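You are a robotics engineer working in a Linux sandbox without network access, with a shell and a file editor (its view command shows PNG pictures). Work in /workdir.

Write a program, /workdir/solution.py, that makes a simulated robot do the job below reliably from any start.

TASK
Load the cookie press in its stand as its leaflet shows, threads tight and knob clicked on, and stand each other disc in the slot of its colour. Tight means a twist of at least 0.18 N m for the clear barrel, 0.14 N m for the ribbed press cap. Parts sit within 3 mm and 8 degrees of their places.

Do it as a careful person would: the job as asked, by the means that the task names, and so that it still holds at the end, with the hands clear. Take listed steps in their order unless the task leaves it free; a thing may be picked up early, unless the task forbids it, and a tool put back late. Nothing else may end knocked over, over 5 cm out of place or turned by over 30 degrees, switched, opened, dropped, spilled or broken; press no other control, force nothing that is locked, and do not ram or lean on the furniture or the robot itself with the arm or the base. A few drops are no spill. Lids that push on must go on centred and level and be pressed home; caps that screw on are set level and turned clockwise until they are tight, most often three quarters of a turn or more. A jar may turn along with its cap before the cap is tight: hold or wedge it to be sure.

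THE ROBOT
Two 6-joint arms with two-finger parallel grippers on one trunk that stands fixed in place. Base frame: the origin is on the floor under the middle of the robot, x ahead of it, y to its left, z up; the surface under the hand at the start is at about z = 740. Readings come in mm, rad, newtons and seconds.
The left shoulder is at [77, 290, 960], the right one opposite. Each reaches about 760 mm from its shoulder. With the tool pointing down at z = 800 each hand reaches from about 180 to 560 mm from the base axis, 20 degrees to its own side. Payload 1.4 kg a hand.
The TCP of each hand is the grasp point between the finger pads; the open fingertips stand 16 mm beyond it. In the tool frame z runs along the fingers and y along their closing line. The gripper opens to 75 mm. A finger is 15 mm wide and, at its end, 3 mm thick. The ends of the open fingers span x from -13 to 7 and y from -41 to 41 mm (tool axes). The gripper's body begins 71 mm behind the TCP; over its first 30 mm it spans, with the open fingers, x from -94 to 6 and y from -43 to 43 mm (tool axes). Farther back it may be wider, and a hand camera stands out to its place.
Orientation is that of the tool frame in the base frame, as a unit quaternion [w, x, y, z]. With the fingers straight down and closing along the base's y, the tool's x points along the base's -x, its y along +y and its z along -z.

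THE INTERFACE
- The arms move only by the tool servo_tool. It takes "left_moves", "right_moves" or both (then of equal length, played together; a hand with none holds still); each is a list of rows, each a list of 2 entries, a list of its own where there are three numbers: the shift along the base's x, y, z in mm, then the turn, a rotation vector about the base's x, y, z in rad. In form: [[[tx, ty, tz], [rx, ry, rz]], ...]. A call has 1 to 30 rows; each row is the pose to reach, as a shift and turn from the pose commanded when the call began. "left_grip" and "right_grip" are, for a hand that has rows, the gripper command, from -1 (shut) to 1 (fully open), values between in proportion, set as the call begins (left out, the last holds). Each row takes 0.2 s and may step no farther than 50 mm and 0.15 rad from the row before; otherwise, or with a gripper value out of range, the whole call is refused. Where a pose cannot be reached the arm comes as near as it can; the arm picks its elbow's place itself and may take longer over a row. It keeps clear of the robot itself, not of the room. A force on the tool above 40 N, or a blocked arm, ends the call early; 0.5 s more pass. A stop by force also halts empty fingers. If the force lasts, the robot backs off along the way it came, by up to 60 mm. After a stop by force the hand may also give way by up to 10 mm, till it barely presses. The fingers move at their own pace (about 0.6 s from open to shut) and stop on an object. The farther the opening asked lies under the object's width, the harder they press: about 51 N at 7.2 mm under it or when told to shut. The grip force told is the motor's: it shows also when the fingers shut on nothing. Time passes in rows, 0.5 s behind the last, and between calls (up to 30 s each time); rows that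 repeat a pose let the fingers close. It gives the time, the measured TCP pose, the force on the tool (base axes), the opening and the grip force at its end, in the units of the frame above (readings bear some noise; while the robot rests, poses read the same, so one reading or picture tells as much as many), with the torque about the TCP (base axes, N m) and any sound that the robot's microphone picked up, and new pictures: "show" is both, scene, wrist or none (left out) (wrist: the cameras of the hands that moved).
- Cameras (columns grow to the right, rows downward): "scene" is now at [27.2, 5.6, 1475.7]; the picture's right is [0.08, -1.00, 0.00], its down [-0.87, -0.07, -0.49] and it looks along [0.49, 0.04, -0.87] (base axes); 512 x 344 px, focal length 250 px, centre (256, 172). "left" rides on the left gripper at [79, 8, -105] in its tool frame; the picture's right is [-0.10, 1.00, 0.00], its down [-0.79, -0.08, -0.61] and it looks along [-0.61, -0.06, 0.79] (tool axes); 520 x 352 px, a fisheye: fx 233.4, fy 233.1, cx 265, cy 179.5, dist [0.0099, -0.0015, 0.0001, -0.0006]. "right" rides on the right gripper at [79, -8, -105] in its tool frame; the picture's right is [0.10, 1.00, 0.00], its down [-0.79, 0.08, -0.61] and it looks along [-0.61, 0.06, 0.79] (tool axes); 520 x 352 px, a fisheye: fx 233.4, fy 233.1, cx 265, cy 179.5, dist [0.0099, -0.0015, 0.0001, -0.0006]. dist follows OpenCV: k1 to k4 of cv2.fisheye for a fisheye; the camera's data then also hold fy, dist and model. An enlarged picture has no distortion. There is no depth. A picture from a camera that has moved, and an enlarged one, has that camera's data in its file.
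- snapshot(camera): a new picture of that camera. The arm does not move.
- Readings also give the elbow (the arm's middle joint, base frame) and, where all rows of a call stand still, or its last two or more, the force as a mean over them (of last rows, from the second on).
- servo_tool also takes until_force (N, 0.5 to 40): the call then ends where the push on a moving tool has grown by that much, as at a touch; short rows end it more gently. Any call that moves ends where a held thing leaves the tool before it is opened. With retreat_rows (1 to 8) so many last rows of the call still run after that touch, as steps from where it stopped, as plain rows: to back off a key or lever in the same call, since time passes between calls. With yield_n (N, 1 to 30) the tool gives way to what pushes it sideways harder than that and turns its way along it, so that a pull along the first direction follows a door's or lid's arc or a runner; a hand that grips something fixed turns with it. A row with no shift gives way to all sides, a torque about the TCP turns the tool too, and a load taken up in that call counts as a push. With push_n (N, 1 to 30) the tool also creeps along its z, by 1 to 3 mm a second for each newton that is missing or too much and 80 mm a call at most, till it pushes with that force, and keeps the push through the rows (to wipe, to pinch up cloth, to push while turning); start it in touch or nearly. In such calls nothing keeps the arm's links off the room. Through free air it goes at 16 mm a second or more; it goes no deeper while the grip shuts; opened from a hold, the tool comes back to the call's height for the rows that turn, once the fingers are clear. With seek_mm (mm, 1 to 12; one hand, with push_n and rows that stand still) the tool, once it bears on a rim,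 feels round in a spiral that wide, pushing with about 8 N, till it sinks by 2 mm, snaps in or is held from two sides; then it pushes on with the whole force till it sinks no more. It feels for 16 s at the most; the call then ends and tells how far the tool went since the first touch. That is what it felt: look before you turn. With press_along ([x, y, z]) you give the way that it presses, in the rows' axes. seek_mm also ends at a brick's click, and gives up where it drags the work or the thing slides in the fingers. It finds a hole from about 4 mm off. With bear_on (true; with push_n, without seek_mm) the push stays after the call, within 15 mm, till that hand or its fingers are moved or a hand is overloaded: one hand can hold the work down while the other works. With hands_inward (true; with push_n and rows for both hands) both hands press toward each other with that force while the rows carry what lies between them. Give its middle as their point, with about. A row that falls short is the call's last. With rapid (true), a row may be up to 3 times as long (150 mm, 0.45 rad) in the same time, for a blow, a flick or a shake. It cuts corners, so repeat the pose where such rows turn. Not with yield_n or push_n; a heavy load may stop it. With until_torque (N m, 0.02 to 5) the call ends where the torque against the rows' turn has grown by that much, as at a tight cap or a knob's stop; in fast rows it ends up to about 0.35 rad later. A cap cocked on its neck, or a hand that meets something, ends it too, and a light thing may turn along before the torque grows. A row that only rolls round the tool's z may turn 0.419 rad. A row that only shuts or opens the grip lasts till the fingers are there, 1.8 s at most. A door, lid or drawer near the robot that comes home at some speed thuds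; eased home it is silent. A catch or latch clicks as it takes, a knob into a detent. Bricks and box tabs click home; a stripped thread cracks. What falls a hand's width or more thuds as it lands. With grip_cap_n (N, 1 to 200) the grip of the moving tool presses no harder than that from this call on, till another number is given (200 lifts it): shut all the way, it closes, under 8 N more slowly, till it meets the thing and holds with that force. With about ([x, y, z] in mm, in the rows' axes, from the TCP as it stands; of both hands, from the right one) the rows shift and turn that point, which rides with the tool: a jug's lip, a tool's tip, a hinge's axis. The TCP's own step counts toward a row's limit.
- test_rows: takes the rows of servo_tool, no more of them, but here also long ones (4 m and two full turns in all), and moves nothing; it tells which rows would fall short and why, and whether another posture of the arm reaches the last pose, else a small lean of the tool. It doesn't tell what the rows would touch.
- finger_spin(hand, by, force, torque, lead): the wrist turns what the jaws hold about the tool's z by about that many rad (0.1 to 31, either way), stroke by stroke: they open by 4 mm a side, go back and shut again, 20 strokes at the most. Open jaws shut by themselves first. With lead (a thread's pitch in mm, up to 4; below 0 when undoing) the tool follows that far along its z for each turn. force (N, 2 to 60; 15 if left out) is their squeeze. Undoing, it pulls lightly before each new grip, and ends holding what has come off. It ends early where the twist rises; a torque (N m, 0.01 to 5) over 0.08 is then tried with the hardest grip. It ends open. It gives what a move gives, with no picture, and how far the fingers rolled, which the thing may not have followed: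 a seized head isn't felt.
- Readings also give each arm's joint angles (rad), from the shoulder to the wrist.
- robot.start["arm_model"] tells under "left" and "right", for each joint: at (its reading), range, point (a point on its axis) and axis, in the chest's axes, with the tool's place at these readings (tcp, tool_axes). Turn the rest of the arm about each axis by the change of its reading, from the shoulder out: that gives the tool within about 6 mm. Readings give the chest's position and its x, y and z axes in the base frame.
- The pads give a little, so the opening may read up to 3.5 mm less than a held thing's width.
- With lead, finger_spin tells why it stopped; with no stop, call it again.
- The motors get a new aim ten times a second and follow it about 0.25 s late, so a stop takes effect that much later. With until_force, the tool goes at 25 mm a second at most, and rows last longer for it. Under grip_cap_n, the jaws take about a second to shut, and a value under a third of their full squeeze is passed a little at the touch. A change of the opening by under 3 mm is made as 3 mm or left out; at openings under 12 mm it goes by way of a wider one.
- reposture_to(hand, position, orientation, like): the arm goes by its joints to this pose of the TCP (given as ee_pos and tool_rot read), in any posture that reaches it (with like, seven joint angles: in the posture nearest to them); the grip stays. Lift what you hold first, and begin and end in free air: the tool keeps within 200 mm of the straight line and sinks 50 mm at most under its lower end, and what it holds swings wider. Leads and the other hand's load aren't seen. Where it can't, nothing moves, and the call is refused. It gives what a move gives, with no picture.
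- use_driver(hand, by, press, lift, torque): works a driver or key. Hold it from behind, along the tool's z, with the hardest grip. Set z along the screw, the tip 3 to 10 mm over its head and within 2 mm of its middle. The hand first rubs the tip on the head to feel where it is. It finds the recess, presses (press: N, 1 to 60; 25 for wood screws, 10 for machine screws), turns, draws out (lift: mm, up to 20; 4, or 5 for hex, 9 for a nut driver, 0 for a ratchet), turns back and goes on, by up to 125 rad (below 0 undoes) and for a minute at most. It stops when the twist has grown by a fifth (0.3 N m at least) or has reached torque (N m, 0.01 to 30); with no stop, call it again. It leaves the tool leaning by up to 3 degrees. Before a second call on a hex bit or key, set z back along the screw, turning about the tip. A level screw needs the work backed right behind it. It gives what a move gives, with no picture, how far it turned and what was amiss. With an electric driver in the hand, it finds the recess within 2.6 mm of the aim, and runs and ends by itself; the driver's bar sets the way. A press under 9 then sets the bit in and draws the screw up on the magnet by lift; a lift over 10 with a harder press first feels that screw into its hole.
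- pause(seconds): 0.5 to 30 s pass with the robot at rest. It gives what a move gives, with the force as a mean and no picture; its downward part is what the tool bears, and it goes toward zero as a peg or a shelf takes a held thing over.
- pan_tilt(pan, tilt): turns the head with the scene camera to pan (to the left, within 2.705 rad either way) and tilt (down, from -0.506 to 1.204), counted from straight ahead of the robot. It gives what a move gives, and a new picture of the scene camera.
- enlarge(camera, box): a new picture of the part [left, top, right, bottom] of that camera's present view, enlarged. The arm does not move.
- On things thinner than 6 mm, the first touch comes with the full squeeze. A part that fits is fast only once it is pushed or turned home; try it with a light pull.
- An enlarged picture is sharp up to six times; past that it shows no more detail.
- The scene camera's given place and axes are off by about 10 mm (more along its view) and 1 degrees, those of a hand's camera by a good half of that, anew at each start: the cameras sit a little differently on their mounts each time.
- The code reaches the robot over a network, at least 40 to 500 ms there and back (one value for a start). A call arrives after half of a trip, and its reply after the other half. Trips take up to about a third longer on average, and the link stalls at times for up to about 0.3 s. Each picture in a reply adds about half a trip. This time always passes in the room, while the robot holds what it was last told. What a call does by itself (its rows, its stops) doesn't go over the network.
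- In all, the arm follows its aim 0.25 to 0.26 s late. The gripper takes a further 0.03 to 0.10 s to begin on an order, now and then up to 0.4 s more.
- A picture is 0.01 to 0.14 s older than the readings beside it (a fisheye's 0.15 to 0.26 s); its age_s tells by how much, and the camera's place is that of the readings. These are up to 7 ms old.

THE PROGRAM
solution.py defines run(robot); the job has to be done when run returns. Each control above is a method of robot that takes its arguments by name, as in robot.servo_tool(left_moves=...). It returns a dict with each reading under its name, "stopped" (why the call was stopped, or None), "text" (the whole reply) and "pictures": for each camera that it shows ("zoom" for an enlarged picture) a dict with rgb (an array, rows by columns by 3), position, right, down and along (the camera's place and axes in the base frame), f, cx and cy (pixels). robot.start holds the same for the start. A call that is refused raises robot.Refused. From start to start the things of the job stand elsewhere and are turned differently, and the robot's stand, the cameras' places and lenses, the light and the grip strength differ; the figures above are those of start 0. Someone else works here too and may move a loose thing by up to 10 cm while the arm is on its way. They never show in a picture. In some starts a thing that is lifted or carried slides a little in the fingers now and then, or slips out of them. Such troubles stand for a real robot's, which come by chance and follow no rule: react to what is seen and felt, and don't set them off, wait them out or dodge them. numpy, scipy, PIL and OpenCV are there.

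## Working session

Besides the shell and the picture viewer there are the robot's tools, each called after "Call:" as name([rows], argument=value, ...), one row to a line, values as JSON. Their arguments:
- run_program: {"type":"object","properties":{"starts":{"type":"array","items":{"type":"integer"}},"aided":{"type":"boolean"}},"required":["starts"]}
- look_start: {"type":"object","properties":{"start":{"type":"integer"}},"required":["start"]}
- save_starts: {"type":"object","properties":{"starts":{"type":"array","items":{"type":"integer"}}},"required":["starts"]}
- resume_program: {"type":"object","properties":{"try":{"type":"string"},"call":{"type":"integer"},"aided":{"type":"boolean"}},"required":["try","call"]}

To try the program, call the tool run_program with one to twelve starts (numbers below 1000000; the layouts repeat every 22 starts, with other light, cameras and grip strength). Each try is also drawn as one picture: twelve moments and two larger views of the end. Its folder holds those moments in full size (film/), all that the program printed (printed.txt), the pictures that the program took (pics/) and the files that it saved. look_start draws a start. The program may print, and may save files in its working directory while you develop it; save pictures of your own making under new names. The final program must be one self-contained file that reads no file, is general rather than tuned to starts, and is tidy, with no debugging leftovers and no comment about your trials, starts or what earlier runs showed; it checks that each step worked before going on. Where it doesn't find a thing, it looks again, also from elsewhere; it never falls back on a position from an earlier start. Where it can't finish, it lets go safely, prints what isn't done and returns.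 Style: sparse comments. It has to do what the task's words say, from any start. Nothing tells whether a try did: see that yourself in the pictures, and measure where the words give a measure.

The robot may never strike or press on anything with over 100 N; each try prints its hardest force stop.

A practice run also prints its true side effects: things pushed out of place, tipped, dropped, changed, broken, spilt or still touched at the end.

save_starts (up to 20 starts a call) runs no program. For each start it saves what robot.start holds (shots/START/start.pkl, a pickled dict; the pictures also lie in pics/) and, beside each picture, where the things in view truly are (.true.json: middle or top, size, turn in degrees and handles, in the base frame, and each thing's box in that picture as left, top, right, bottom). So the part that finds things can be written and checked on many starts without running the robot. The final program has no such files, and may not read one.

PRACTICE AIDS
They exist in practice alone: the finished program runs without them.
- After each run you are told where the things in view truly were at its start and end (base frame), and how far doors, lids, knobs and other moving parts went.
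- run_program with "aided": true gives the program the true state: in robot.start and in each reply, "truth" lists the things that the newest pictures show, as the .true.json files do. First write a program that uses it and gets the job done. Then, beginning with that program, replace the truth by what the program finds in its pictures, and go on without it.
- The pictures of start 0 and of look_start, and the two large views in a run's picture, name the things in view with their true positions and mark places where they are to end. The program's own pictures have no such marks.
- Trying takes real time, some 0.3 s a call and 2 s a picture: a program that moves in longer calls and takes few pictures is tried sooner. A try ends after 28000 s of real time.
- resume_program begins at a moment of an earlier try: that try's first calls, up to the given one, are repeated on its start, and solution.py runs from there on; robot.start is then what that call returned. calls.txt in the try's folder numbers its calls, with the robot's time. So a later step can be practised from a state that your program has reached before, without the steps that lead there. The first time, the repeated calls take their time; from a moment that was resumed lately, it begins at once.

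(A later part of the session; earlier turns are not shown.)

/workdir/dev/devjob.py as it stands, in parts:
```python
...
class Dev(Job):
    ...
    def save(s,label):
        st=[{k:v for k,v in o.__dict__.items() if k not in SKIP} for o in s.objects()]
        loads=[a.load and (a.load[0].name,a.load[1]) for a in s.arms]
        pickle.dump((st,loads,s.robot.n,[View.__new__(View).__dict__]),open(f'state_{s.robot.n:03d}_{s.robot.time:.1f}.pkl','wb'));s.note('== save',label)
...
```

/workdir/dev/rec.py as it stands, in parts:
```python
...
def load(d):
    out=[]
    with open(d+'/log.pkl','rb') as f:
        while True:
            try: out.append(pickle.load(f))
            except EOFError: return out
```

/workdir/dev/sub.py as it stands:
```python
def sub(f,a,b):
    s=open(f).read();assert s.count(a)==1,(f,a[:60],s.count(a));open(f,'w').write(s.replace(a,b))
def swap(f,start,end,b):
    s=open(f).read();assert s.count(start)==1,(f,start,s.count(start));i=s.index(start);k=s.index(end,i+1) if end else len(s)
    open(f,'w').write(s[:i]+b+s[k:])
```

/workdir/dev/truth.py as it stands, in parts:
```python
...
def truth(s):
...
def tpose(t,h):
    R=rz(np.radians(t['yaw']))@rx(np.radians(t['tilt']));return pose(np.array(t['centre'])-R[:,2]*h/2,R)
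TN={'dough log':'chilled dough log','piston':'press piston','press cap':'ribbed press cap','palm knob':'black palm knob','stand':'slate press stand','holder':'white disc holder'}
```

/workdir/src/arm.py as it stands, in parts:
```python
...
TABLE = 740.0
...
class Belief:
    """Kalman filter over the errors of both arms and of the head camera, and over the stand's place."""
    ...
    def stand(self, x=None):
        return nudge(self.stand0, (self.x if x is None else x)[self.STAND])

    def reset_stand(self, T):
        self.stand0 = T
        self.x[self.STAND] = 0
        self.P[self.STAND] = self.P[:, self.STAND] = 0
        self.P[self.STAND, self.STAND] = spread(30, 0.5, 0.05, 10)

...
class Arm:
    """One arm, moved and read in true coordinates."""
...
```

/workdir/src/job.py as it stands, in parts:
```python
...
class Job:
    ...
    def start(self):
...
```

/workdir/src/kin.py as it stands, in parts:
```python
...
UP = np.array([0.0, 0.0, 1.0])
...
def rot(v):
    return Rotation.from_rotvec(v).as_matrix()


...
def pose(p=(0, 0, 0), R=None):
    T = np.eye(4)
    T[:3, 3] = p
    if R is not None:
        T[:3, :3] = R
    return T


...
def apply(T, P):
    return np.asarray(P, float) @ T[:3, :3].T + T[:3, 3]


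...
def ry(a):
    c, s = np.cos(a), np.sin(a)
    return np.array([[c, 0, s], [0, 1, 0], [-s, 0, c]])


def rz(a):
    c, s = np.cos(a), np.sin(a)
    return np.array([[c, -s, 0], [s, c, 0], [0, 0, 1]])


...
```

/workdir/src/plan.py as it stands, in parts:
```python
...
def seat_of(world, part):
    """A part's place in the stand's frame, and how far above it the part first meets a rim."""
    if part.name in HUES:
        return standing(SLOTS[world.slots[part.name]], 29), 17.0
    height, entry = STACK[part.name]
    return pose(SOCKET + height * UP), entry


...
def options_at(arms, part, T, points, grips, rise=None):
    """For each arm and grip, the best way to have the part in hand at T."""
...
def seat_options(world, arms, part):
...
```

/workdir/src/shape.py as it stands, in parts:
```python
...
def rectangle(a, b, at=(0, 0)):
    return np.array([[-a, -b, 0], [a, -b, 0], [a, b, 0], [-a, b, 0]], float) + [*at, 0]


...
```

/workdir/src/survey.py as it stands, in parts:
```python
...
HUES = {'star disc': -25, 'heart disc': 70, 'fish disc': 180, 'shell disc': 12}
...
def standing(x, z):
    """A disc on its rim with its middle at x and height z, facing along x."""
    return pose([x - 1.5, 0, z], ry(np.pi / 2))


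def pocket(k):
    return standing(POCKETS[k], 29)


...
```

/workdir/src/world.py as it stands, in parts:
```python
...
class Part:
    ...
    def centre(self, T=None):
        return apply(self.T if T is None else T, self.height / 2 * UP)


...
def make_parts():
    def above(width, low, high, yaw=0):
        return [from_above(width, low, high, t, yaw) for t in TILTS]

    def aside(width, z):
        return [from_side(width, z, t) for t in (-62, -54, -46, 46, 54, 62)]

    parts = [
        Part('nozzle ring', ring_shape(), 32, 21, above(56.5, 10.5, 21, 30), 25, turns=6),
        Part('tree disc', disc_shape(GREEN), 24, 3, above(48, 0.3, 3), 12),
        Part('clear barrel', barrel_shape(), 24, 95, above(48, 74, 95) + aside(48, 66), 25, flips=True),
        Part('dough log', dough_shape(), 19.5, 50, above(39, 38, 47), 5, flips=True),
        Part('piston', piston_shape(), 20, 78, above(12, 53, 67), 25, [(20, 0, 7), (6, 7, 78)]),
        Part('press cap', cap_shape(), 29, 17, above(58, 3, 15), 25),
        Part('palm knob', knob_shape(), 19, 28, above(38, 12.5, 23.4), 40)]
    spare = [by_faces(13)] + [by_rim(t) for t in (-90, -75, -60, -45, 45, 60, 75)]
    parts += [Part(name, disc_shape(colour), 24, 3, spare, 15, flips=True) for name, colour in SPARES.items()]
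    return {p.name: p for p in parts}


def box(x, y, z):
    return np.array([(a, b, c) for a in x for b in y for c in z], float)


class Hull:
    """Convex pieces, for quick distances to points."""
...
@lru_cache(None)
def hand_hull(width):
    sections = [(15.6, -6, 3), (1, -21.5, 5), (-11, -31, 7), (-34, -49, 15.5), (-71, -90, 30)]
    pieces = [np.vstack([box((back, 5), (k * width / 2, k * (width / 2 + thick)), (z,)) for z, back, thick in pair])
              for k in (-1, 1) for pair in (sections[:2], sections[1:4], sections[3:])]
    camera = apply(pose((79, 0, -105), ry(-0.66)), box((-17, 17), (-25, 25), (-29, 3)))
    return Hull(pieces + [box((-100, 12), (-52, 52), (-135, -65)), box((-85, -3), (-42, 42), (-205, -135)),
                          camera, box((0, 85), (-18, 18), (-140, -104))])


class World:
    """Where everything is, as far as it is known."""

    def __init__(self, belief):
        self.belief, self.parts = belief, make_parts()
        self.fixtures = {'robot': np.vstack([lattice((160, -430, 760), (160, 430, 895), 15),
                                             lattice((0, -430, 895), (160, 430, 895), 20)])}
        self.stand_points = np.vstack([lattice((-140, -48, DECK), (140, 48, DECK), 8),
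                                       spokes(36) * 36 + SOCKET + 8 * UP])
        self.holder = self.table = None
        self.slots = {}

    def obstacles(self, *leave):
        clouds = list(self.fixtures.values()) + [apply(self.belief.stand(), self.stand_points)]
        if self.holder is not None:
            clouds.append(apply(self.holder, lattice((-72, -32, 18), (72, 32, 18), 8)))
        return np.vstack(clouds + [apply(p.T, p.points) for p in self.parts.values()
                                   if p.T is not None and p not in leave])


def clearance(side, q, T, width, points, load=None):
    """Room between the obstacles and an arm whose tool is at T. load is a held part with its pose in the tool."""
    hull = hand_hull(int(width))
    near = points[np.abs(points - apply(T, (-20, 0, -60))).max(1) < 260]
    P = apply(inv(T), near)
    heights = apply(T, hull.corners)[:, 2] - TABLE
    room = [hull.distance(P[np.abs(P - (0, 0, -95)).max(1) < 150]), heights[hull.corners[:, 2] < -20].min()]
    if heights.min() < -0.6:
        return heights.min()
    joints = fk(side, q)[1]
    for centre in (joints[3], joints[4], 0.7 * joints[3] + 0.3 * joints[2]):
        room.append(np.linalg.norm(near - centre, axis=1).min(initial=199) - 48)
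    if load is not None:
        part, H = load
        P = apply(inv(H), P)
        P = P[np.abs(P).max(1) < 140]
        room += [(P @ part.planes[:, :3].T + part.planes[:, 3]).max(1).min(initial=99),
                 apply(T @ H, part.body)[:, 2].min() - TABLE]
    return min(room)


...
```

```bash
cd /workdir; cat src/survey.py
```

```text
from world import *
from scipy.optimize import linear_sum_assignment

# ranges of: warmth (0 grey, 1 as the table), pinkness, and brightness against the table
TONES = {
    'table': ((0.72, 1.45), (-0.16, 0.2), (-0.7, 0.35)),
    'slate': ((-0.7, 0.25), (-0.25, 0.3), (-2.5, -0.05)),
    'black': ((-0.7, 0.6), (-0.3, 0.4), (-3.5, -0.25)),
    'white': ((-0.5, 0.35), (-0.2, 0.2), (0.22, 1.2)),
    'paper': ((-0.5, 0.25), (-0.14, 0.18), (0.05, 1.2)),
    'milky': ((-0.5, 0.5), (-0.2, 0.2), (-0.15, 0.4)),
    'dough': ((0.45, 1.45), (-0.7, -0.27), (-0.3, 0.9)),
    'red': ((0.7, 4), (0.85, 5), (-2.5, 0.1)),
    'green': ((-2, 0.5), (-5, -0.9), (-1, 0.9)),
    'pink': ((-0.6, 0.7), (0.4, 1.8), (-0.5, 0.7)),
    'blue': ((-6, -0.9), (-1.2, 0.8), (-1, 0.8)),
    'yellow': ((1.2, 4), (-2.2, -0.45), (-0.5, 0.9)),
    'orange': ((1.45, 4), (-0.3, 0.85), (-0.6, 0.6)),
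}


def chroma(rgb):
    l = np.log(rgb + 8.0)
    return np.stack([l[..., 0] - l[..., 1], l[..., 2] - l[..., 1], l[..., 1]], -1)


def inside(view, uv):
    return (uv > 1).all(-1) & (uv < [view.w - 2, view.h - 2]).all(-1)


class Palette:
    """Tells colours apart against those of the table and of white things, as one camera shows them."""

    def __init__(self, view):
        uv = view.px(lattice((250, -350, TABLE), (900, 350, TABLE), 6))
        seen = chroma(sample(smooth(view, 0.8), uv[inside(view, uv)]))
        self.table = np.median(seen[seen[:, 0] - seen[:, 1] > 0.4], 0)
        pale = seen[(seen[:, 2] > self.table[2] + 0.2) & (seen[:, 1] > self.table[1] + 0.15)]
        self.grey = np.median(pale, 0) if len(pale) > 20 else self.table + [-0.22, 0.27, 0.43]

    def tones(self, rgb):
        c = chroma(rgb) - [*self.grey[:2], self.table[2]]
        a, b = (self.table - self.grey)[:2] / np.sum((self.table - self.grey)[:2]**2)
        return c @ np.array([[a, -b, 0], [b, a, 0], [0, 0, 1]])

    def share(self, tones, name):
        low, high = np.array(TONES[name]).T
        return np.clip(np.minimum(tones - low, high - tones) / (0.2, 0.1, 0.16) + 0.5, 0, 1).prod(-1).astype(np.float32)


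def cylinder(r, z0, z1):
    return np.vstack([spokes(20) * r + z * UP for z in (z0, z1)])


def paint(view, T, pieces, corner=(0, 0), size=None):
    """The pixels that convex pieces at T cover."""
    mask = np.zeros(size or (view.h, view.w), np.uint8)
    for piece in pieces:
        uv = ((view.px(apply(T, piece)) - corner) * 8).clip(-3e4, 3e4).astype(np.int32)
        cv2.fillConvexPoly(mask, cv2.convexHull(uv), 255, cv2.LINE_AA, 3)
    return mask.astype(np.float32) / 255


def grown(mask, pixels):
    return cv2.dilate(mask, cv2.getStructuringElement(cv2.MORPH_ELLIPSE, (2 * int(pixels) + 1,) * 2))


class Sheet:
    """One picture of the table, and what has been explained in it."""

    def __init__(self, view, palette):
        self.view, self.palette = view, palette
        self.tones = palette.tones(smooth(view, 0.6))
        self.wood = palette.share(self.tones, 'table')
        self.taken = np.zeros_like(self.wood)

    def scale(self, p):
        return self.view.f / np.linalg.norm(p - self.view.T[:3, 3])

    def claim(self, T, pieces, margin=2):
        self.taken = np.maximum(self.taken, grown(paint(self.view, T, pieces), margin * self.scale(T[:3, 3])))

    def spot(self, tone, pieces, rests, allowed, around=None):
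        """Places where pieces in one of their resting poses cover a patch of the tone, with a score for each."""
        view, found = self.view, []
        share = self.palette.share(self.tones, tone) * (1 - self.taken)
        ground = (self.wood if around is None else 1 - share) * (1 - self.taken) + 0.6 * self.taken - share
        points = np.vstack(pieces)
        middle = (points.min(0) + points.max(0)) / 2
        size = np.ptp(points, axis=0).max()
        gap = np.ones((1 + 2 * int(size * self.scale([450, 0, TABLE]) / 45),) * 2)
        patches = cv2.morphologyEx((share > 0.5).astype(np.uint8), cv2.MORPH_CLOSE, gap)
        _, _, stats, centres = cv2.connectedComponentsWithStats(patches)
        for box, uv in zip(stats[1:], centres[1:]):
            k = self.scale(view.hit(uv, TABLE))
            if box[4] < 0.02 * (size * k)**2 or not allowed(view.hit(uv, TABLE), max(box[2:4]) / k / 2):
                continue
            for rest in rests:
                anchor = apply(rest, middle)
                T, reach = pose(view.hit(uv, anchor[2]) - anchor) @ rest, max(box[2:4]) // 2 + 3
                for _ in range(3):
                    at = view.px(apply(T, middle))
                    half = int(min(np.abs(view.px(apply(T, points)) - at).max() + 9 * k + 2, 400))
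                    corner = at.round() - half
                    body = paint(view, T, pieces, corner, (2 * half + 1,) * 2)
                    band = grown(body, max(6 * k, 2)) - grown(body, 1)
                    crop = [cv2.getRectSubPix(cv2.copyMakeBorder(m, 1, 1, 1, 1, cv2.BORDER_CONSTANT, value=0),
                                              (2 * (half + reach) + 1,) * 2, tuple(at.round() + 1)) for m in (share, ground)]
                    score = sum(w * cv2.matchTemplate(c, m / (m.sum() + 1e-6), cv2.TM_CCORR)
                                for w, c, m in zip((0.65, 0.35), crop, (body, band)))
                    _, best, _, step = cv2.minMaxLoc(score)
                    T = pose(view.hit(at + step - reach, anchor[2]) - anchor) @ rest
                    if best < 0.25 or np.abs(np.array(step) - reach).max() < 3:
                        break
                    reach = reach // 3 + 2
                if allowed(apply(T, middle), 0):
                    found.append((best, T, self))
        return found


def turned(rest, step, span=360):
    return [pose(TABLE * UP, rz(np.radians(a))) @ rest for a in range(0, span, step)]


def lying(r, lean=0.0):
    return pose(r * UP, ry(np.pi / 2 + lean))


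LEAFLET = np.array([[0, -210, 0], [0, 210, 0], [152, 210, 260], [152, -210, 260]], float)
HOLDER = box((-72, 72), (-32, 32), (0, 18))
STAND = box((-140, 140), (-48, 48), (0, DECK))
POCKETS = 36.0 * np.arange(4) - 54
RING_WALL = [np.vstack([hexagon(flats, z)[[i - 1, i]] for flats in (56.5, 42) for z in (0, 21)]) for i in range(6)]

# for each part: its tone, the pieces that show it, and the ways it can rest on the table
LOOKS = {
    'press cap': ('red', [cylinder(29, 0, 16)], turned(pose(), 360)),
    'nozzle ring': ('red', RING_WALL, turned(pose(), 15, 60)),
    'tree disc': ('green', [cylinder(24, 0, 3)], turned(pose(18 * UP), 360)),
    'palm knob': ('black', [cylinder(19, 14, 25), cylinder(11.6, 0, 14)], turned(pose(), 360)),
    'dough log': ('dough', [cylinder(19, 0, 50)], turned(pose(), 360)),
    'clear barrel': ('milky', [cylinder(24, 0, 95)], turned(lying(24), 12, 180) + turned(pose(), 360)),
    'piston': ('white', [cylinder(20, 0, 6.6)], turned(pose(), 360)),
}


def leaflet_shape():
    s = Shape()
    a, b, c, d = LEAFLET
    s.fixed = [line(a, b, [-1, 0, -1], COOL, 40), line(c, d, [1, 0, 1], BRIGHT, 10, 0.2)]
    for foot, top, k in ((a, d, -1), (b, c, 1)):
        knee = 0.7 * foot + 0.3 * top
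        s.fixed += [line(foot, knee, [0, k, 0], COOL, 12), line(knee, top, [0, k, 0], BRIGHT, 8, 0.3)]
    return s


def holder_shape():
    s = Shape()
    box_sides(s, rectangle(72, 32), 0, 18, BLUE, 14, weight=0.7)
    s.solids = [prism(rectangle(71, 31), 0.4, 17.6)]
    return s


def best_of(found, shape, prior, keep=4, reaches=(6, 4, 2.5, 2, 1.5)):
    """Fits the likeliest places to the edges in the picture; gives score, pose and sheet of the best."""
    results = []
    for score, T, sheet in sorted(found, key=lambda f: -f[0])[:keep]:
        if score > 0.35:
            fix = refine(shape, [sheet.view], T, prior, reaches=reaches)
            results.append((score + 0.4 * fix.support, fix.T if fix.support > 0.3 else T, sheet))
    return max(results, key=lambda r: r[0], default=(0.0, None, None))


HUES = {'star disc': -25, 'heart disc': 70, 'fish disc': 180, 'shell disc': 12}


def hue_of(palette, view, points):
    """The strongest colour among these points, as warmth and pinkness."""
    uv = view.px(points)
    ok = inside(view, uv)
    if ok.sum() < 0.5 * len(uv):
        return np.zeros(2)
    tones = palette.tones(sample(smooth(view, 0.6), uv[ok]))[:, :2]
    strength = np.linalg.norm(tones, axis=1)
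    return tones[strength >= np.percentile(strength, 65)].mean(0)


def pair_up(names, hues):
    """Which of the hues belongs to each of the named discs."""
    wanted = np.array([spokes(1, np.radians(HUES[n]))[0, :2] for n in names])
    hues = np.array(hues)
    rows, columns = linear_sum_assignment(-wanted @ (hues / np.maximum(np.linalg.norm(hues, axis=1, keepdims=True), 0.5)).T)
    return {names[r]: c for r, c in zip(rows, columns)}


def standing(x, z):
    """A disc on its rim with its middle at x and height z, facing along x."""
    return pose([x - 1.5, 0, z], ry(np.pi / 2))


def pocket(k):
    return standing(POCKETS[k], 29)


def in_area(p, margin):
    return 150 - margin < p[0] < 850 + margin and -560 - margin < p[1] < 560 + margin


class Survey:
    """Reads the head camera's pictures into the world."""

    def __init__(self, robot, world):
        self.robot, self.world, self.belief = robot, world, world.belief
        self.stand_shape, self.holder_shape = stand_shape(), holder_shape()
        self.pictures = self.palette = self.rest = None

    def shoot(self):
        wide = self.robot.pan_tilt(pan=0.0, tilt=1.03)['pictures']['scene']
        view = View(wide)
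        self.pictures = [wide]
        for sides in ((-60, 480), (-480, 60)):
            uv = view.px(box((180, 780), sides, (TABLE, TABLE + 30)))
            low, high = np.maximum(uv.min(0), 0), np.minimum(uv.max(0), [view.w, view.h])
            self.pictures.append(self.robot.enlarge(camera='scene', box=np.r_[low, high].round().tolist())['pictures']['zoom'])

    def camera(self, x=None):
        return nudge(View(self.pictures[0]).T, (self.belief.x if x is None else x)[Belief.HEAD])

    def read(self):
        views = [View(p, self.camera()) for p in self.pictures]
        self.palette = self.palette or Palette(views[0])
        self.sheets = [Sheet(v, self.palette) for v in views]
        self.find_leaflet()
        self.find_table()
        self.find_stand()
        self.find_holder()
        for name in LOOKS:
            self.find_part(self.world.parts[name])
        self.find_clutter()

    def claim(self, T, pieces, margin=2):
        for sheet in self.sheets:
            sheet.claim(T, pieces, margin)

    def spots(self, tone, pieces, rests):
        return [f for sheet in self.sheets[1:] for f in sheet.spot(tone, pieces, rests, self.on_table)]

    def on_table(self, p, margin):
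        return in_area(p, margin) and cv2.pointPolygonTest(self.world.table, tuple(p[:2]), True) > -margin - 5

    def find_leaflet(self):
        rests = [pose(TABLE * UP, rz(a)) for a in np.arange(-0.3, 0.31, 0.1)]
        found = self.sheets[0].spot('paper', [LEAFLET], rests, lambda p, m: 400 < p[0] < 1500 and abs(p[1]) < 700, 1)
        score, T, _ = best_of(found, leaflet_shape(), spread(25, 2, 1.5, 8), reaches=(60, 40, 25, 14, 9, 6))
        if score > 0.6:
            board = np.array([(-6 + 152 * a, y, 262 * a) for a in np.linspace(0, 1, 22) for y in np.linspace(-215, 215, 30)])
            self.world.fixtures['leaflet'] = apply(T, board)
            self.claim(T, [LEAFLET], 5)

    def find_table(self):
        sheet = self.sheets[0]
        wood = (sheet.wood > 0.5) & (sheet.tones[..., 2] > -0.28)
        wood = cv2.morphologyEx(wood.astype(np.uint8), cv2.MORPH_OPEN, np.ones((3, 3)))
        _, labels = cv2.connectedComponents(wood)
        uv = sheet.view.px(lattice((280, -300, TABLE), (600, 300, TABLE), 20)).astype(int)
        top = np.bincount(labels[uv[:, 1], uv[:, 0]], minlength=2)[1:].argmax() + 1
        P = sheet.view.hit(np.argwhere(labels == top)[:, ::-1], TABLE)
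        self.world.table = cv2.convexHull(P[(P[:, 0] < 1100) & (np.abs(P[:, 1]) < 900), :2].astype(np.float32))

    def find_stand(self):
        wide = self.sheets[0]
        found = sorted(wide.spot('slate', [STAND], turned(pose(), 10, 180), self.on_table), key=lambda f: -f[0])[:2]
        views = [s.view for s in self.sheets[1:]]
        placed_parts = [s for p in self.world.parts.values() if p.home for s in placed(p.T, [p.planes])]
        fixes = [refine(self.stand_shape, views, T @ pose(R=rz(a)), spread(8, 1, 0.2, 6), placed_parts, (9, 6, 4, 2.5, 2, 1.5))
                 for score, T, _ in found if score > 0.45 for a in (0, np.pi)]
        best = max(fixes, key=lambda f: f.count, default=None)
        if best is None or best.support < 0.3:
            raise Trouble('the stand is not in sight')
        if self.belief.stand0 is None or np.linalg.norm(between(self.belief.stand(), best.T) * [1, 1, 0, 0, 0, 150]) > 9:
            self.belief.reset_stand(level(best.T))
            prior, update = self.belief.sight(self.camera, self.belief.stand, np.zeros((6, 6)))
            update(refine(self.stand_shape, views, best.T, prior, placed_parts, (2.5, 2, 1.5), self.belief.stand()))
            for sheet in self.sheets:
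                sheet.view.T = self.camera()
        stand = self.belief.stand()
        self.claim(stand, [STAND, cylinder(38, 0, 30) + SOCKET * [1, 1, 0]], 3)
        if not self.world.slots:
            hues = [max((hue_of(self.palette, v, apply(stand, spokes(16) * 8 + [x, -36, DECK])) for v in views),
                        key=np.linalg.norm) for x in SLOTS]
            self.world.slots = pair_up(list(HUES), hues)

    def find_holder(self):
        score, T, sheet = best_of(self.spots('white', [HOLDER], turned(pose(), 10, 180)), self.holder_shape, spread(5, 1, 0.3, 6))
        spares = [p for p in self.world.parts.values() if p.name in HUES and not p.home]
        for part in spares:
            part.T = None
        if score < 0.65:
            return
        self.world.holder = T = level(T)
        self.claim(T, [HOLDER, box((-57, 57), (-22, 22), (18, 53))])
        face = np.vstack([spokes(24) * r + 1.5 * UP for r in (15, 20, 23)])
        hues = [hue_of(self.palette, sheet.view, apply(T @ pocket(k), face[face[:, 0] < -4])) for k in range(4)]
        self.hues = hues
        for name, k in pair_up([p.name for p in spares], hues).items():
            if np.linalg.norm(hues[k]) > 0.4:
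                self.world.parts[name].T = T @ pocket(k)

    def find_part(self, part):
        tone, pieces, rests = LOOKS[part.name]
        if not part.home:
            score, T, _ = best_of(self.spots(tone, pieces, rests), part.shape, spread(5, 1, 0.3, 6))
            part.T, part.score = (T if score > 0.6 else None), score
        if part.T is not None:
            self.claim(part.T, pieces + [cylinder(7, 0, part.height)], 3)

    def find_clutter(self):
        """Whatever else stands on the table, as high as its outline in the picture allows."""
        low = []
        disc = self.world.parts['tree disc']
        if disc.T is not None and abs(disc.T[2, 3] - TABLE - 18) < 3 and not disc.home:
            self.rest = level(disc.T)
        if self.rest is not None:
            self.claim(self.rest, [cylinder(30, 0, 18)], 4)
            low.append(apply(self.rest, np.vstack([shell(30, 0, 3), shell(12, 3, 15)])))
        coaster = [cylinder(34, 0, 4)]
        for score, T, _ in self.spots('white', coaster, turned(pose(), 360)):
            if score > 0.65:
                self.claim(T, coaster, 4)
                low.append(apply(T, shell(34, 0, 4)))
        sheet = self.sheets[0]
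        other = cv2.blur(((sheet.wood < 0.3) & (sheet.taken < 0.3)).astype(np.float32), (2, 2))
        ground = lattice((210, -600, TABLE), (900, 700, TABLE), 9)
        ground = ground[[cv2.pointPolygonTest(self.world.table, tuple(p[:2]), True) > 14 for p in ground]]
        columns = ground[:, None] + np.arange(1, 150, 9)[:, None] * UP
        filled = np.cumprod(sample(other, sheet.view.px(columns))[..., 0] > 0.6, axis=1).astype(bool)
        self.world.fixtures['clutter'] = np.vstack([columns[filled]] + low)
```

```bash
cd /workdir; ls; ls runs | tail -8; ls runs/021_start15 runs/021_start15/film; tail -32 runs/021_start15/notes.txt | cut -c1-200; cat dev/pl0.py dev/sv3.py dev/rec.py dev/truth.py dev/refit.py dev/mont.py dev/sub.py
```

```text
dev
pics
runs
shots
solution.py
src
start0
014_start15
015_start15
016_start15
017_start15
018_start15
019_start15
020_start15
021_start15
runs/021_start15:
calls.txt
film
film.png
fits
fits.pkl
log.pkl
notes.txt
pics
printed.txt
solution.py
state_215_420.9.pkl
state_255_475.8.pkl
state_282_516.7.pkl

runs/021_start15/film:
00_311s.png
01_328s.png
02_347s.png
03_366s.png
04_390s.png
05_413s.png
06_435s.png
07_459s.png
08_488s.png
09_514s.png
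10_543s.png
11_546s.png
242   460 held palm knob sup 0.82/54 [0.1 -0.0 -0.1|-0.1 -0.1 0.0]
242   460 stand sup 0.71/228 [1.6 -1.3 -0.1|-0.0 -0.2 -0.3]
246   465 poised 0.43 [0.1 -0.3 -1.0|0.5 -0.5 0.3]
247   466 dipped [-1.4 -0.1 -3.5|0.4 -0.4 0.4] [-3.1, -2.8, 0.6]
248   468 down [-0.9 -1.9 2.6|0.3 -0.2 -0.0] [0.1, 0.3, 1.4] []
249   469 pressed 6 [-2.3 -1.1 -0.8|0.2 -0.1 0.2] [-3.9, -4.8, 7.0] []
250   470 pressed 12 [-1.7 -2.4 -3.2|0.1 0.1 0.1] [-5.5, -4.5, 11.4] []
251   472 pressed 18 [-3.1 -0.5 -4.9|-0.1 0.1 0.3] [-2.7, -2.3, 20.8] ['heard: snap']
255   476 stand sup 0.71/228 [0.8 -0.0 0.9|0.2 0.0 -0.1]
255   476 seated palm knob sup 0.83/79 [-0.6 -1.0 0.8|0.0 0.2 -0.0]
255   476 == save star disc
255   476 plan star disc left faces 0 0.12 0.37 None
258   488 holder sup 0.77/245 [-2.8 4.1 0.6|-0.1 -0.1 0.3]
263   494 at grasp [-0.3 -0.3 -1.1|0.2 -0.1 -0.2]
264   496 gripped 2.50 17.30 [1.1 -1.7 -0.5|-0.0 -0.4 -0.3]
267   500 stand sup 0.51/46 [0.0 -1.3 0.4|-0.3 -0.1 0.1]
269   502 stand sup 0.43/25 [0.7 -1.2 0.8|-0.1 -0.1 0.1]
275   508 poised 0.63 [0.6 -1.8 6.2|-0.9 -0.9 -0.1]
276   510 dipped [-0.9 -0.0 -6.2|-0.1 -0.2 -0.0] [-0.3, 1.1, 0.9]
277   512 down [0.5 0.8 1.5|0.0 -0.0 0.1] [-0.9, 2.4, 3.4] []
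278   513 pressed 3 [-0.6 -0.5 1.1|-0.1 -0.0 -0.1] [-1.0, 1.4, 6.6] []
282   517 stand sup 0.79/58 [0.4 -0.4 1.5|-0.2 -0.1 0.2]
282   517 seated star disc sup 1.00/31 [0.1 0.1 2.3|0.2 -0.0 -0.1]
282   517 == save heart disc
282   517 plan heart disc right rim -45 5.30 2.96 None
285   529 holder sup 0.37/55 [-1.6 -0.4 -0.2|-0.1 0.0 -1.7]
292   537 at grasp [0.5 -0.2 3.8|0.3 0.5 0.3]
293   539 gripped 46.80 11.80 [0.7 1.2 5.7|0.3 0.3 0.7]
296   543 held heart disc sup 0.57/48 [0.0 0.3 -0.4|0.2 -0.0 -0.0]
296   543 stand sup 0.76/81 [-1.1 -1.3 -0.3|-0.1 0.1 -0.5]
298   546 held heart disc sup 0.56/47 [0.1 0.3 -0.3|0.1 -0.0 0.0]
298   546 stand sup 0.28/29 [0.6 0.6 0.5|0.1 -0.1 0.0]
import sys;sys.path[:0]=['/workdir/src','/workdir/dev']
from plan import *
from rec import load
from truth import *
import time
np.set_printoptions(precision=0,suppress=True,linewidth=200,sign=' ')
for d in sys.argv[1:]:
    s=int(d.split('start')[-1]);L=load(d);tr=truth(s);t0=time.time()
    W=World(Belief());S=Survey(None,W)
    S.pictures=[[r['pictures']['scene'] for n,kw,r,t in L if n=='pan_tilt'][0]]+[r['pictures']['zoom'] for n,kw,r,t in L if n=='enlarge' and kw['camera']=='scene'][:2]
    S.read()
    class R: start=L[0][2]
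    arms=[Arm(R,k,W.belief) for k in('left','right')];print(s,end=': ')
    for p in W.parts.values():
        for _ in range(3):
            if p.T is None: break
            try: c,a,b,stop=plan_moves(W,arms,p)
            except Trouble: print(p.name,'NO',end=' | ');break
            print(p.name.split()[0 if 'disc' in p.name else -1],f'{a.arm.side[0]}{a.grip.tilt} {a.cost:.1f}+{b.cost:.1f}','' if stop is None else stop[:2,3],end=' | ' if stop is None else '> ')
            if stop is None: break
            p.T=stop
        p.T=W.belief.stand()@seat_of(W,p)[0];p.home=True
    print(f'{time.time()-t0:.1f}s')
import sys;sys.path[:0]=['/workdir/src','/workdir/dev']
from survey import *
from rec import load
from truth import *
from bundle import draw,tile
import time,pickle
np.set_printoptions(precision=1,suppress=True,linewidth=200,sign=' ')
ims=[]
for d in sys.argv[1:]:
    s=int(d.split('start')[-1]);L=load(d);tr=truth(s);t0=time.time()
    W=World(Belief());S=Survey(None,W)
    S.pictures=[[r['pictures']['scene'] for n,kw,r,t in L if n=='pan_tilt'][0]]+[r['pictures']['zoom'] for n,kw,r,t in L if n=='enlarge' and kw['camera']=='scene'][:2]
    S.read();c=apply(W.belief.stand(),[0,0,15])-tr['slate press stand']['centre']
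    print(s,c,end=' ')
        t=tr.get(TN.get(n,n))
        if p.T is None: print(n,'NONE',end=' ')
        elif t and np.linalg.norm(p.centre()-t['centre']-c)>10: print(n,p.centre()-t['centre']-c,end=' ')
    print(f'{time.time()-t0:.1f}s')
    im=np.zeros((480,640,3),np.uint8);f=lambda P:np.c_[(700-P[:,1])*.48,(1000-P[:,0])*.55].astype(int)
    cv2.polylines(im,[f(W.table[:,0])],True,(90,60,0))
    P=W.obstacles();P=P[np.argsort(P[:,2])]
    for (x,y),z in zip(f(P),P[:,2]): cv2.circle(im,(x,y),2,[int(a) for a in cv2.applyColorMap(np.uint8([[np.clip((z-740)*1.7,0,255)]]),cv2.COLORMAP_JET)[0,0,::-1]],-1)
    ims.append(im)
tile(ims,4,480)
import pickle,os
class Rec:
    """Wraps the robot and stores every call and reply."""
    def __init__(s,robot):
        s._r=robot;s.start=robot.start;s.Refused=robot.Refused;s.n=0;s.time=robot.start['time_s'];s.tag=None
        s._f=open('log.pkl','wb');pickle.dump(('start',{},robot.start,None),s._f);s._f.flush()
    def __getattr__(s,name):
        f=getattr(s._r,name)
        def call(**kw):
            s.n+=1;r=f(**kw);s.time=r.get('time_s',s.time)
            pickle.dump((name,kw,r,s.tag),s._f);s._f.flush();s.tag=None
            return r
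        return call
def load(d):
    out=[]
    with open(d+'/log.pkl','rb') as f:
        while True:
            try: out.append(pickle.load(f))
            except EOFError: return out
import json,numpy as np,os,glob
from rec import load
from kin import *
def truth(s):
    s%=22;f=f'/workdir/dev/truth_{s}.json'
    if os.path.exists(f): return json.load(open(f))
    seen={}
    for d in glob.glob(f'/workdir/runs/0[01][089]_start{s}'):
        for n,kw,r,t in load(d):
            for x in r.get('truth') or []: seen.setdefault(x['name'],x)
    for c in ['scene','left','right']:
        for x in json.load(open(f'/workdir/shots/{s}/pics/000_{c}.true.json'))['things']: seen[x['name']]=x
    json.dump(seen,open(f,'w'));return seen
def tpose(t,h):
    R=rz(np.radians(t['yaw']))@rx(np.radians(t['tilt']));return pose(np.array(t['centre'])-R[:,2]*h/2,R)
TN={'dough log':'chilled dough log','piston':'press piston','press cap':'ribbed press cap','palm knob':'black palm knob','stand':'slate press stand','holder':'white disc holder'}
import sys,pickle,glob;sys.path[:0]=['/workdir/src','/workdir/dev']
from job import *
from devjob import fmt
from bundle import crop
from PIL import Image
def records(pat):
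    for d in sorted(glob.glob('/workdir/runs/'+pat)):
        try: f=open(d+'/fits.pkl','rb')
        except FileNotFoundError: continue
        while True:
            try: n,name,vd,T,was,blocks,*more=pickle.load(f)
            except EOFError: break
            v=View.__new__(View);v.__dict__.update(vd)
            yield d.split('/')[-1],n,name,v,T,was,blocks,(more[0] if more else {})
P=make_parts()
import sys,glob
from PIL import Image, ImageDraw
def mont(fs,out,cols=3,scale=1):
    ims=[Image.open(f).convert('RGB') for f in fs]
    w=int(max(i.width for i in ims)*scale);h=int(max(i.height for i in ims)*scale)
    rows=(len(ims)+cols-1)//cols
    M=Image.new('RGB',(w*min(cols,len(ims)),h*rows))
    for k,(i,f) in enumerate(zip(ims,fs)):
        i=i.resize((int(i.width*scale),int(i.height*scale)),Image.LANCZOS)
        ImageDraw.Draw(i).text((2,2),f.split('/')[-1][:-4],fill=(0,255,255))
        M.paste(i,((k%cols)*w,(k//cols)*h))
    M.save(out)
if __name__=='__main__':
    cols=int(sys.argv[1]);sc=float(sys.argv[2]);mont(sys.argv[3:],'/tmp/a.png',cols,sc)
def sub(f,a,b):
    s=open(f).read();assert s.count(a)==1,(f,a[:60],s.count(a));open(f,'w').write(s.replace(a,b))
def swap(f,start,end,b):
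    s=open(f).read();assert s.count(start)==1,(f,start,s.count(start));i=s.index(start);k=s.index(end,i+1) if end else len(s)
    open(f,'w').write(s[:i]+b+s[k:])
```

View /workdir/runs/021_start15/film.png

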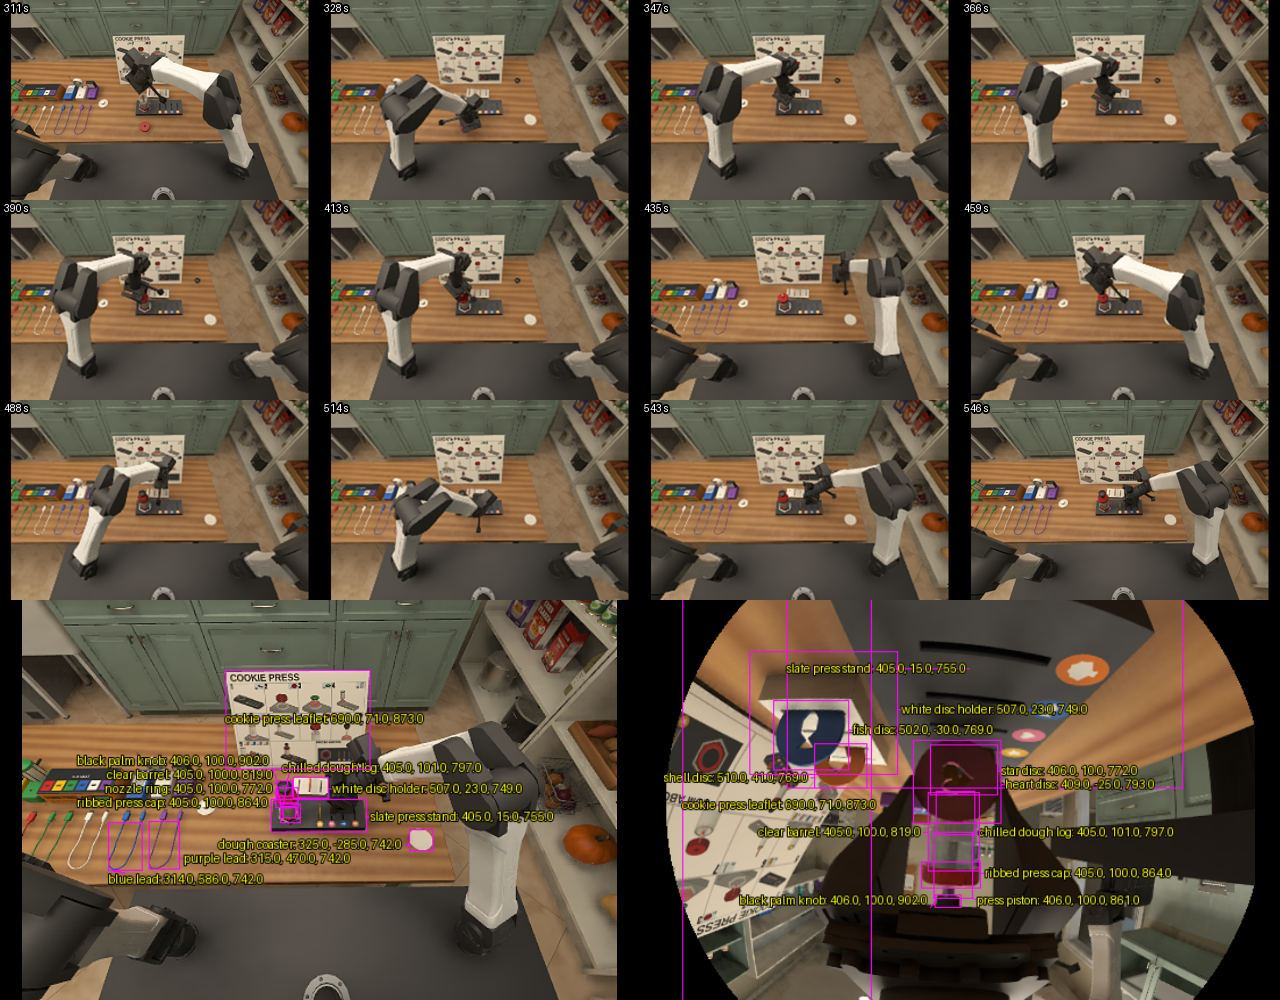

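```bash
cd /workdir; cat > /tmp/lay.py <<'E'
import sys;sys.path[:0]=['/workdir/src','/workdir/dev']
from truth import *
from PIL import Image,ImageDraw
W,H=330,250
M=Image.new('RGB',(W*6,H*4),'white');D=ImageDraw.Draw(M)
col={'nozzle ring':'red','tree disc':'green','clear barrel':'cyan','chilled dough log':'tan','press piston':'gray','ribbed press cap':'darkred','black palm knob':'black','star disc':'gold','heart disc':'magenta','fish disc':'blue','shell disc':'orange'}
for s in range(22):
    t=truth(s);ox,oy=(s%6)*W,(s//6)*H
    f=lambda p:(ox+W/2-p[1]*.27,oy+H-(p[0]-50)*.27)
    D.rectangle([ox,oy,ox+W,oy+H],outline='gray');D.text((ox+3,oy+3),str(s),fill='black')
    for y in(-300,300): x,yy=f((60,y));D.ellipse([x-3,yy-3,x+3,yy+3],fill='black');D.ellipse([x-135,yy-135,x+135,yy+135],outline='#ddd')
    for n,x in t.items():
        c=np.array(x.get('centre',x.get('top',[0,0,0])));sz=x.get('size',[10,10,10]);a=np.radians(x.get('yaw',0))
        if n in col and 'barrel' not in n:
            p=f(c);r=max(sz[:2])*.135 if n.split()[0] not in('star','heart','fish','shell') else 2;D.ellipse([p[0]-r,p[1]-r,p[0]+r,p[1]+r],fill=col[n])
        elif max(sz)<500:
            P=[c+rz(a)@[i*sz[0]/2,j*sz[1]/2,0] for i,j in((-1,-1),(1,-1),(1,1),(-1,1))]
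            D.polygon([f(p) for p in P],outline=col.get(n,'black' if 'stand' in n else '#888'))
            if 'stand' in n: p=f(c+rz(a)@[-85,0,0]);D.ellipse([p[0]-8,p[1]-8,p[0]+8,p[1]+8],outline='red')
M.save('/tmp/a.png');print(truth(15)['slate press stand'],list(truth(15)))
E
python3 /tmp/lay.py
```

```text
{'name': 'slate press stand', 'centre': [405.0, 15.0, 755.0], 'size': [280.0, 96.0, 30.0], 'yaw': -90.0, 'tilt': 0, 'foot_top_z': [740.0, 770.0], 'box': [252, 131, 400, 200]} ['slate press stand', 'nozzle ring', 'tree disc', 'chilled dough log', 'press piston', 'star disc', 'heart disc', 'fish disc', 'shell disc', 'clear barrel', 'ribbed press cap', 'black palm knob', 'dough coaster', 'white disc holder', 'disc rest', 'purple round plug', 'purple lead', 'blue lead', 'cookie press leaflet']
```

View /tmp/a.png

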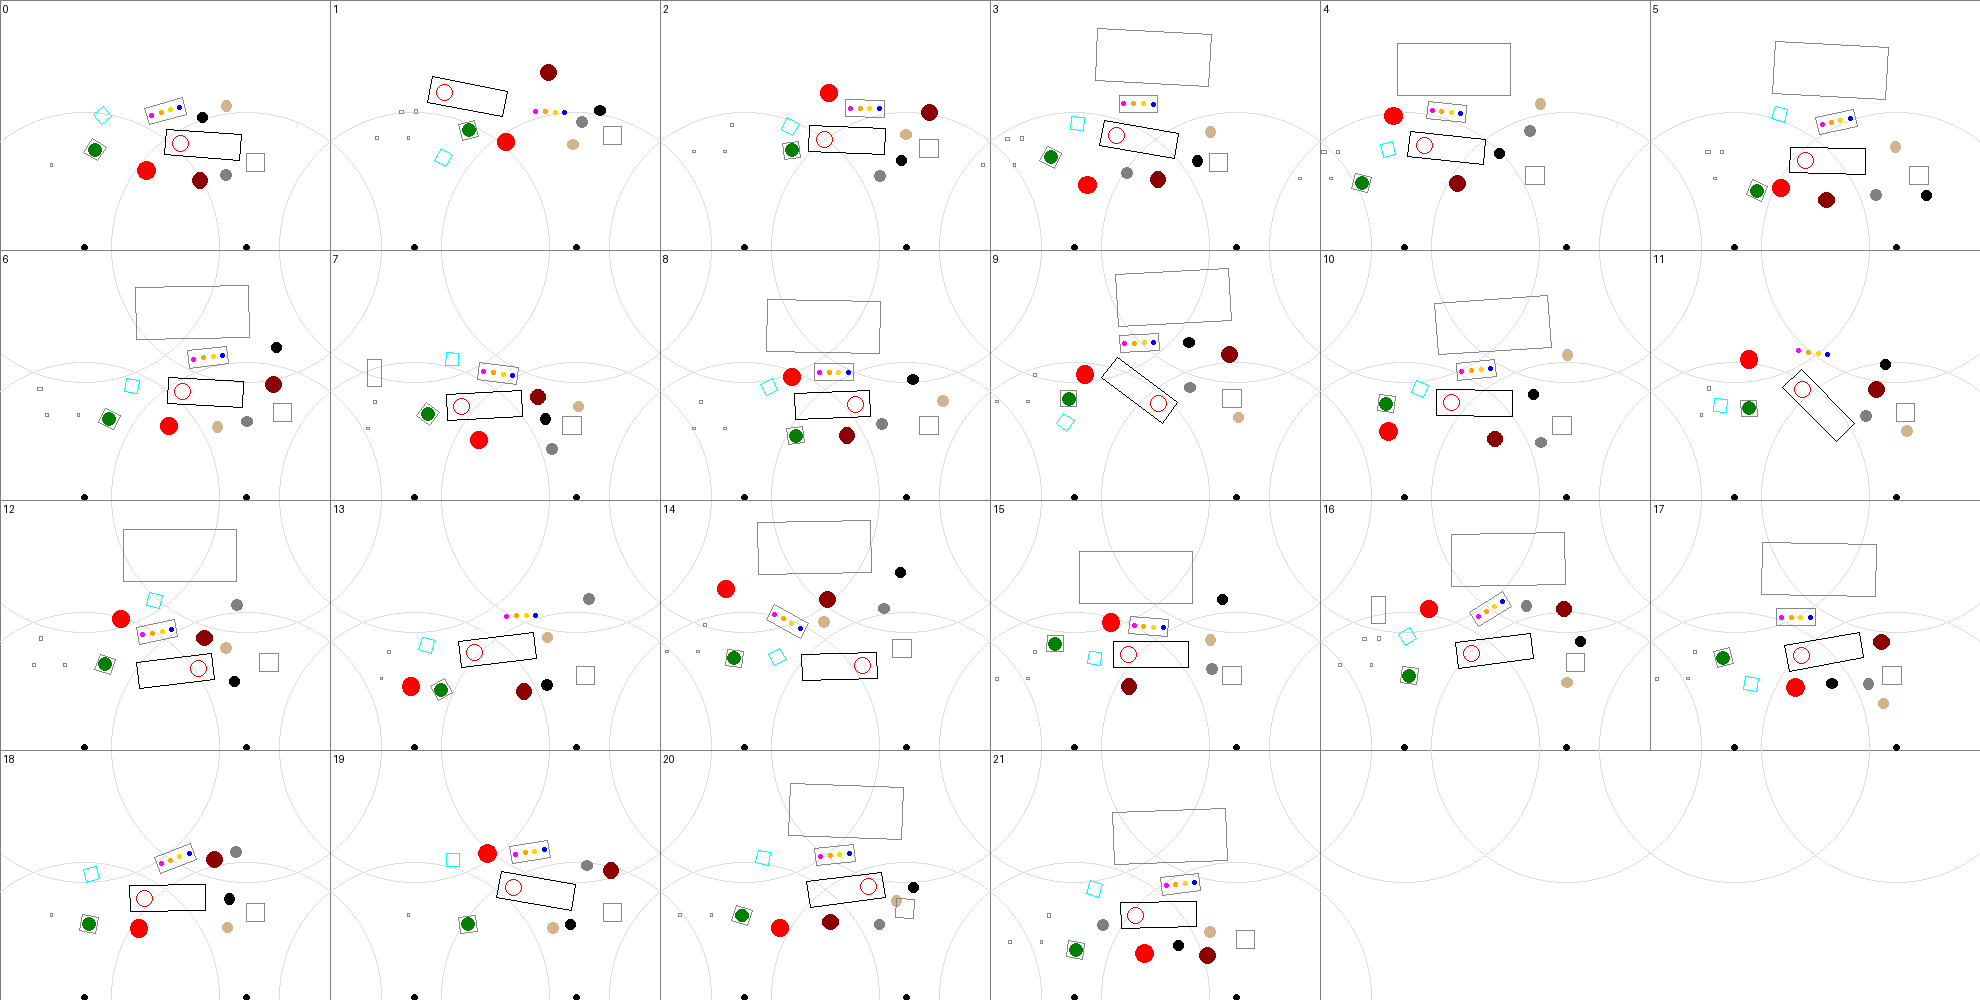

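```bash
cd /workdir; cat > /tmp/e.py <<'E'
from sub import *
f='src/world.py'
sub(f,"def hand_hull(width):","def hand_hull(width, side):")
swap(f,"    camera = apply(pose((79, 0, -105)","\n\n\nclass World",'''    y = 8 if side == 'left' else -8
    camera = apply(pose((79, y, -105), ry(-0.66)), box((-16, 16), (-16, 16), (-29, 2)))
    return Hull(pieces + [box((-100, 12), (-52, 52), (-135, -65)), box((-85, -3), (-42, 42), (-205, -135)),
                          camera, box((0, 85), (y / 2 - 13, y / 2 + 13), (-140, -104))])''')
sub(f,"hand_hull(int(width))","hand_hull(int(width), side)")
sub(f,"spare, 15, flips=True)","spare, 15, turns=48, flips=True)")
f='src/plan.py'
sub(f,"standing(SLOTS[world.slots[part.name]], 29), 17.0","standing(SLOTS[world.slots[part.name]], 32), 14.0")
E
PYTHONPATH=dev python3 /tmp/e.py
cat > dev/tw.py <<'E'
import sys;sys.path[:0]=['/workdir/src','/workdir/dev']
from plan import *
from truth import *
import pickle
def true_world(s):
    tr=truth(s);W=World(Belief());t=tr['slate press stand']
    W.belief.reset_stand(pose([*t['centre'][:2],TABLE],rz(np.radians(t['yaw']))))
    a,b=(np.array(tr[n]['centre']) for n in('heart disc','fish disc'));d=b-a
    W.holder=pose([*((a+b)/2)[:2],TABLE],rz(np.arctan2(d[1],d[0])))
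    for k,n in enumerate(['heart disc','shell disc','star disc','fish disc']): W.parts[n].T=W.holder@pocket(k)
    W.slots=dict(zip(HUES,range(4)))
    for n,p in W.parts.items():
        if n in HUES: continue
        t=tr[TN.get(n,n)];p.T=tpose(t,p.height)
    W.table=cv2.convexHull(np.float32([[200,-500],[200,900],[800,900],[800,-500]]))
    if 'cookie press leaflet' in tr:
        t=tr['cookie press leaflet'];T=pose([*t['centre'][:2],TABLE],rz(np.radians(t['yaw']+(90 if abs(t['yaw']+90)<30 else 0))))@pose([-t['size'][1]/2 if abs(t['yaw']+90)<30 else -t['size'][0]/2,0,0])
        W.fixtures['leaflet']=apply(T,[(-6 + 152 * a, y, 262 * a) for a in np.linspace(0, 1, 22) for y in np.linspace(-215, 215, 30)])
    class R: start=pickle.load(open('/workdir/shots/0/start.pkl','rb'))
    return W,[Arm(R,k,W.belief) for k in('left','right')]
E
cat > /tmp/p.py <<'E'
from tw import *
import time
print(truth(15)['cookie press leaflet'])
for s in range(22):
    W,arms=true_world(s);out=[]
    for p in W.parts.values():
        if p.name in HUES:
            pts=W.obstacles(p);there=seat_options(W,arms,p);r=[]
            def best(T,g):
                h=options_at(arms,p,T,pts,g);return min([(h[k].cost,there[k].cost,k[0].side[0],k[1].tilt) for k in h if k in there],key=lambda a:a[0]+a[1],default=None)
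            f=lambda b:'-' if b is None else f'{b[2]}{b[3] or ""} {b[0]:.1f}+{b[1]:.1f}'
            b=best(p.T,p.grips[:1])
            if b is None or b[0]+b[1]>4:
                piv=p.centre()-17*UP;ls=[best(pose(piv,rot(W.holder[:3,1]*np.radians(a)))@pose(-piv)@p.T,p.grips[:1]) for a in(-9,9)]
                out.append(f"{p.name[:4]}: {f(b)} lean {f(ls[0])}, {f(ls[1])} rim {f(best(p.T,p.grips[1:]))}")
        p.T=W.belief.stand()@seat_of(W,p)[0];p.home=True
    print(s,' | '.join(out))
E
time PYTHONPATH=dev python3 /tmp/p.py
```

```text
Traceback (most recent call last):
  File "/tmp/p.py", line 1, in <module>
    from tw import *
  File "/workdir/dev/tw.py", line 2, in <module>
    from plan import *
  File "/workdir/src/plan.py", line 1, in <module>
    from survey import *
  File "/workdir/src/survey.py", line 1, in <module>
    from world import *
  File "/workdir/src/world.py", line 1, in <module>
    from arm import *
  File "/workdir/src/arm.py", line 1, in <module>
    from shape import *
  File "/workdir/src/shape.py", line 1, in <module>
    from fit import *
  File "/workdir/src/fit.py", line 1, in <module>
    from cam import *
  File "/workdir/src/cam.py", line 2, in <module>
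    import cv2
ModuleNotFoundError: No module named 'cv2'

real	0m0.443s
user	0m0.487s
sys	0m0.059s
```

```bash
cd /workdir; echo $PYTHONPATH; time PYTHONPATH=dev:$PYTHONPATH python3 /tmp/p.py
```

```text
{'name': 'cookie press leaflet', 'centre': [690.0, 71.0, 873.0], 'size': [420.0, 193.0, 265.0], 'yaw': -90.0, 'tilt': 0, 'foot_top_z': [740.0, 1005.0]}
0 star: - lean -, - rim - | fish: - lean -, r 0.7+0.0 rim - | shel: - lean -, - rim -
1 star: - lean -, - rim -
2 
3 hear: - lean -, - rim -
4 hear: - lean -, - rim l75 7.4+1.1 | shel: - lean -, l 0.2+0.1 rim l-90 7.8+0.9
5 
6 
7 
8 fish: - lean l 5.0+0.1, - rim r-90 5.0+1.9
9 
10 hear: - lean -, l 1.0+0.1 rim l75 5.4+4.0
11 star: - lean -, r 0.9+0.5 rim - | hear: - lean l 2.6+0.0, - rim - | shel: - lean -, - rim -
12 
13 
14 
15 hear: - lean -, - rim r-45 5.6+2.6 | shel: r 4.0+0.1 lean -, r 0.8+0.1 rim l-60 4.5+3.6
16 
17 star: - lean -, - rim r-45 8.1+3.0 | fish: - lean -, r 1.1+0.0 rim r-45 7.4+3.4 | shel: l 6.0+1.2 lean l 0.1+1.2, - rim l-60 5.4+3.9
18 
19 hear: - lean -, r 2.0+0.0 rim -
20 
21 
real	0m34.562s
user	0m33.534s
sys	0m0.991s
```

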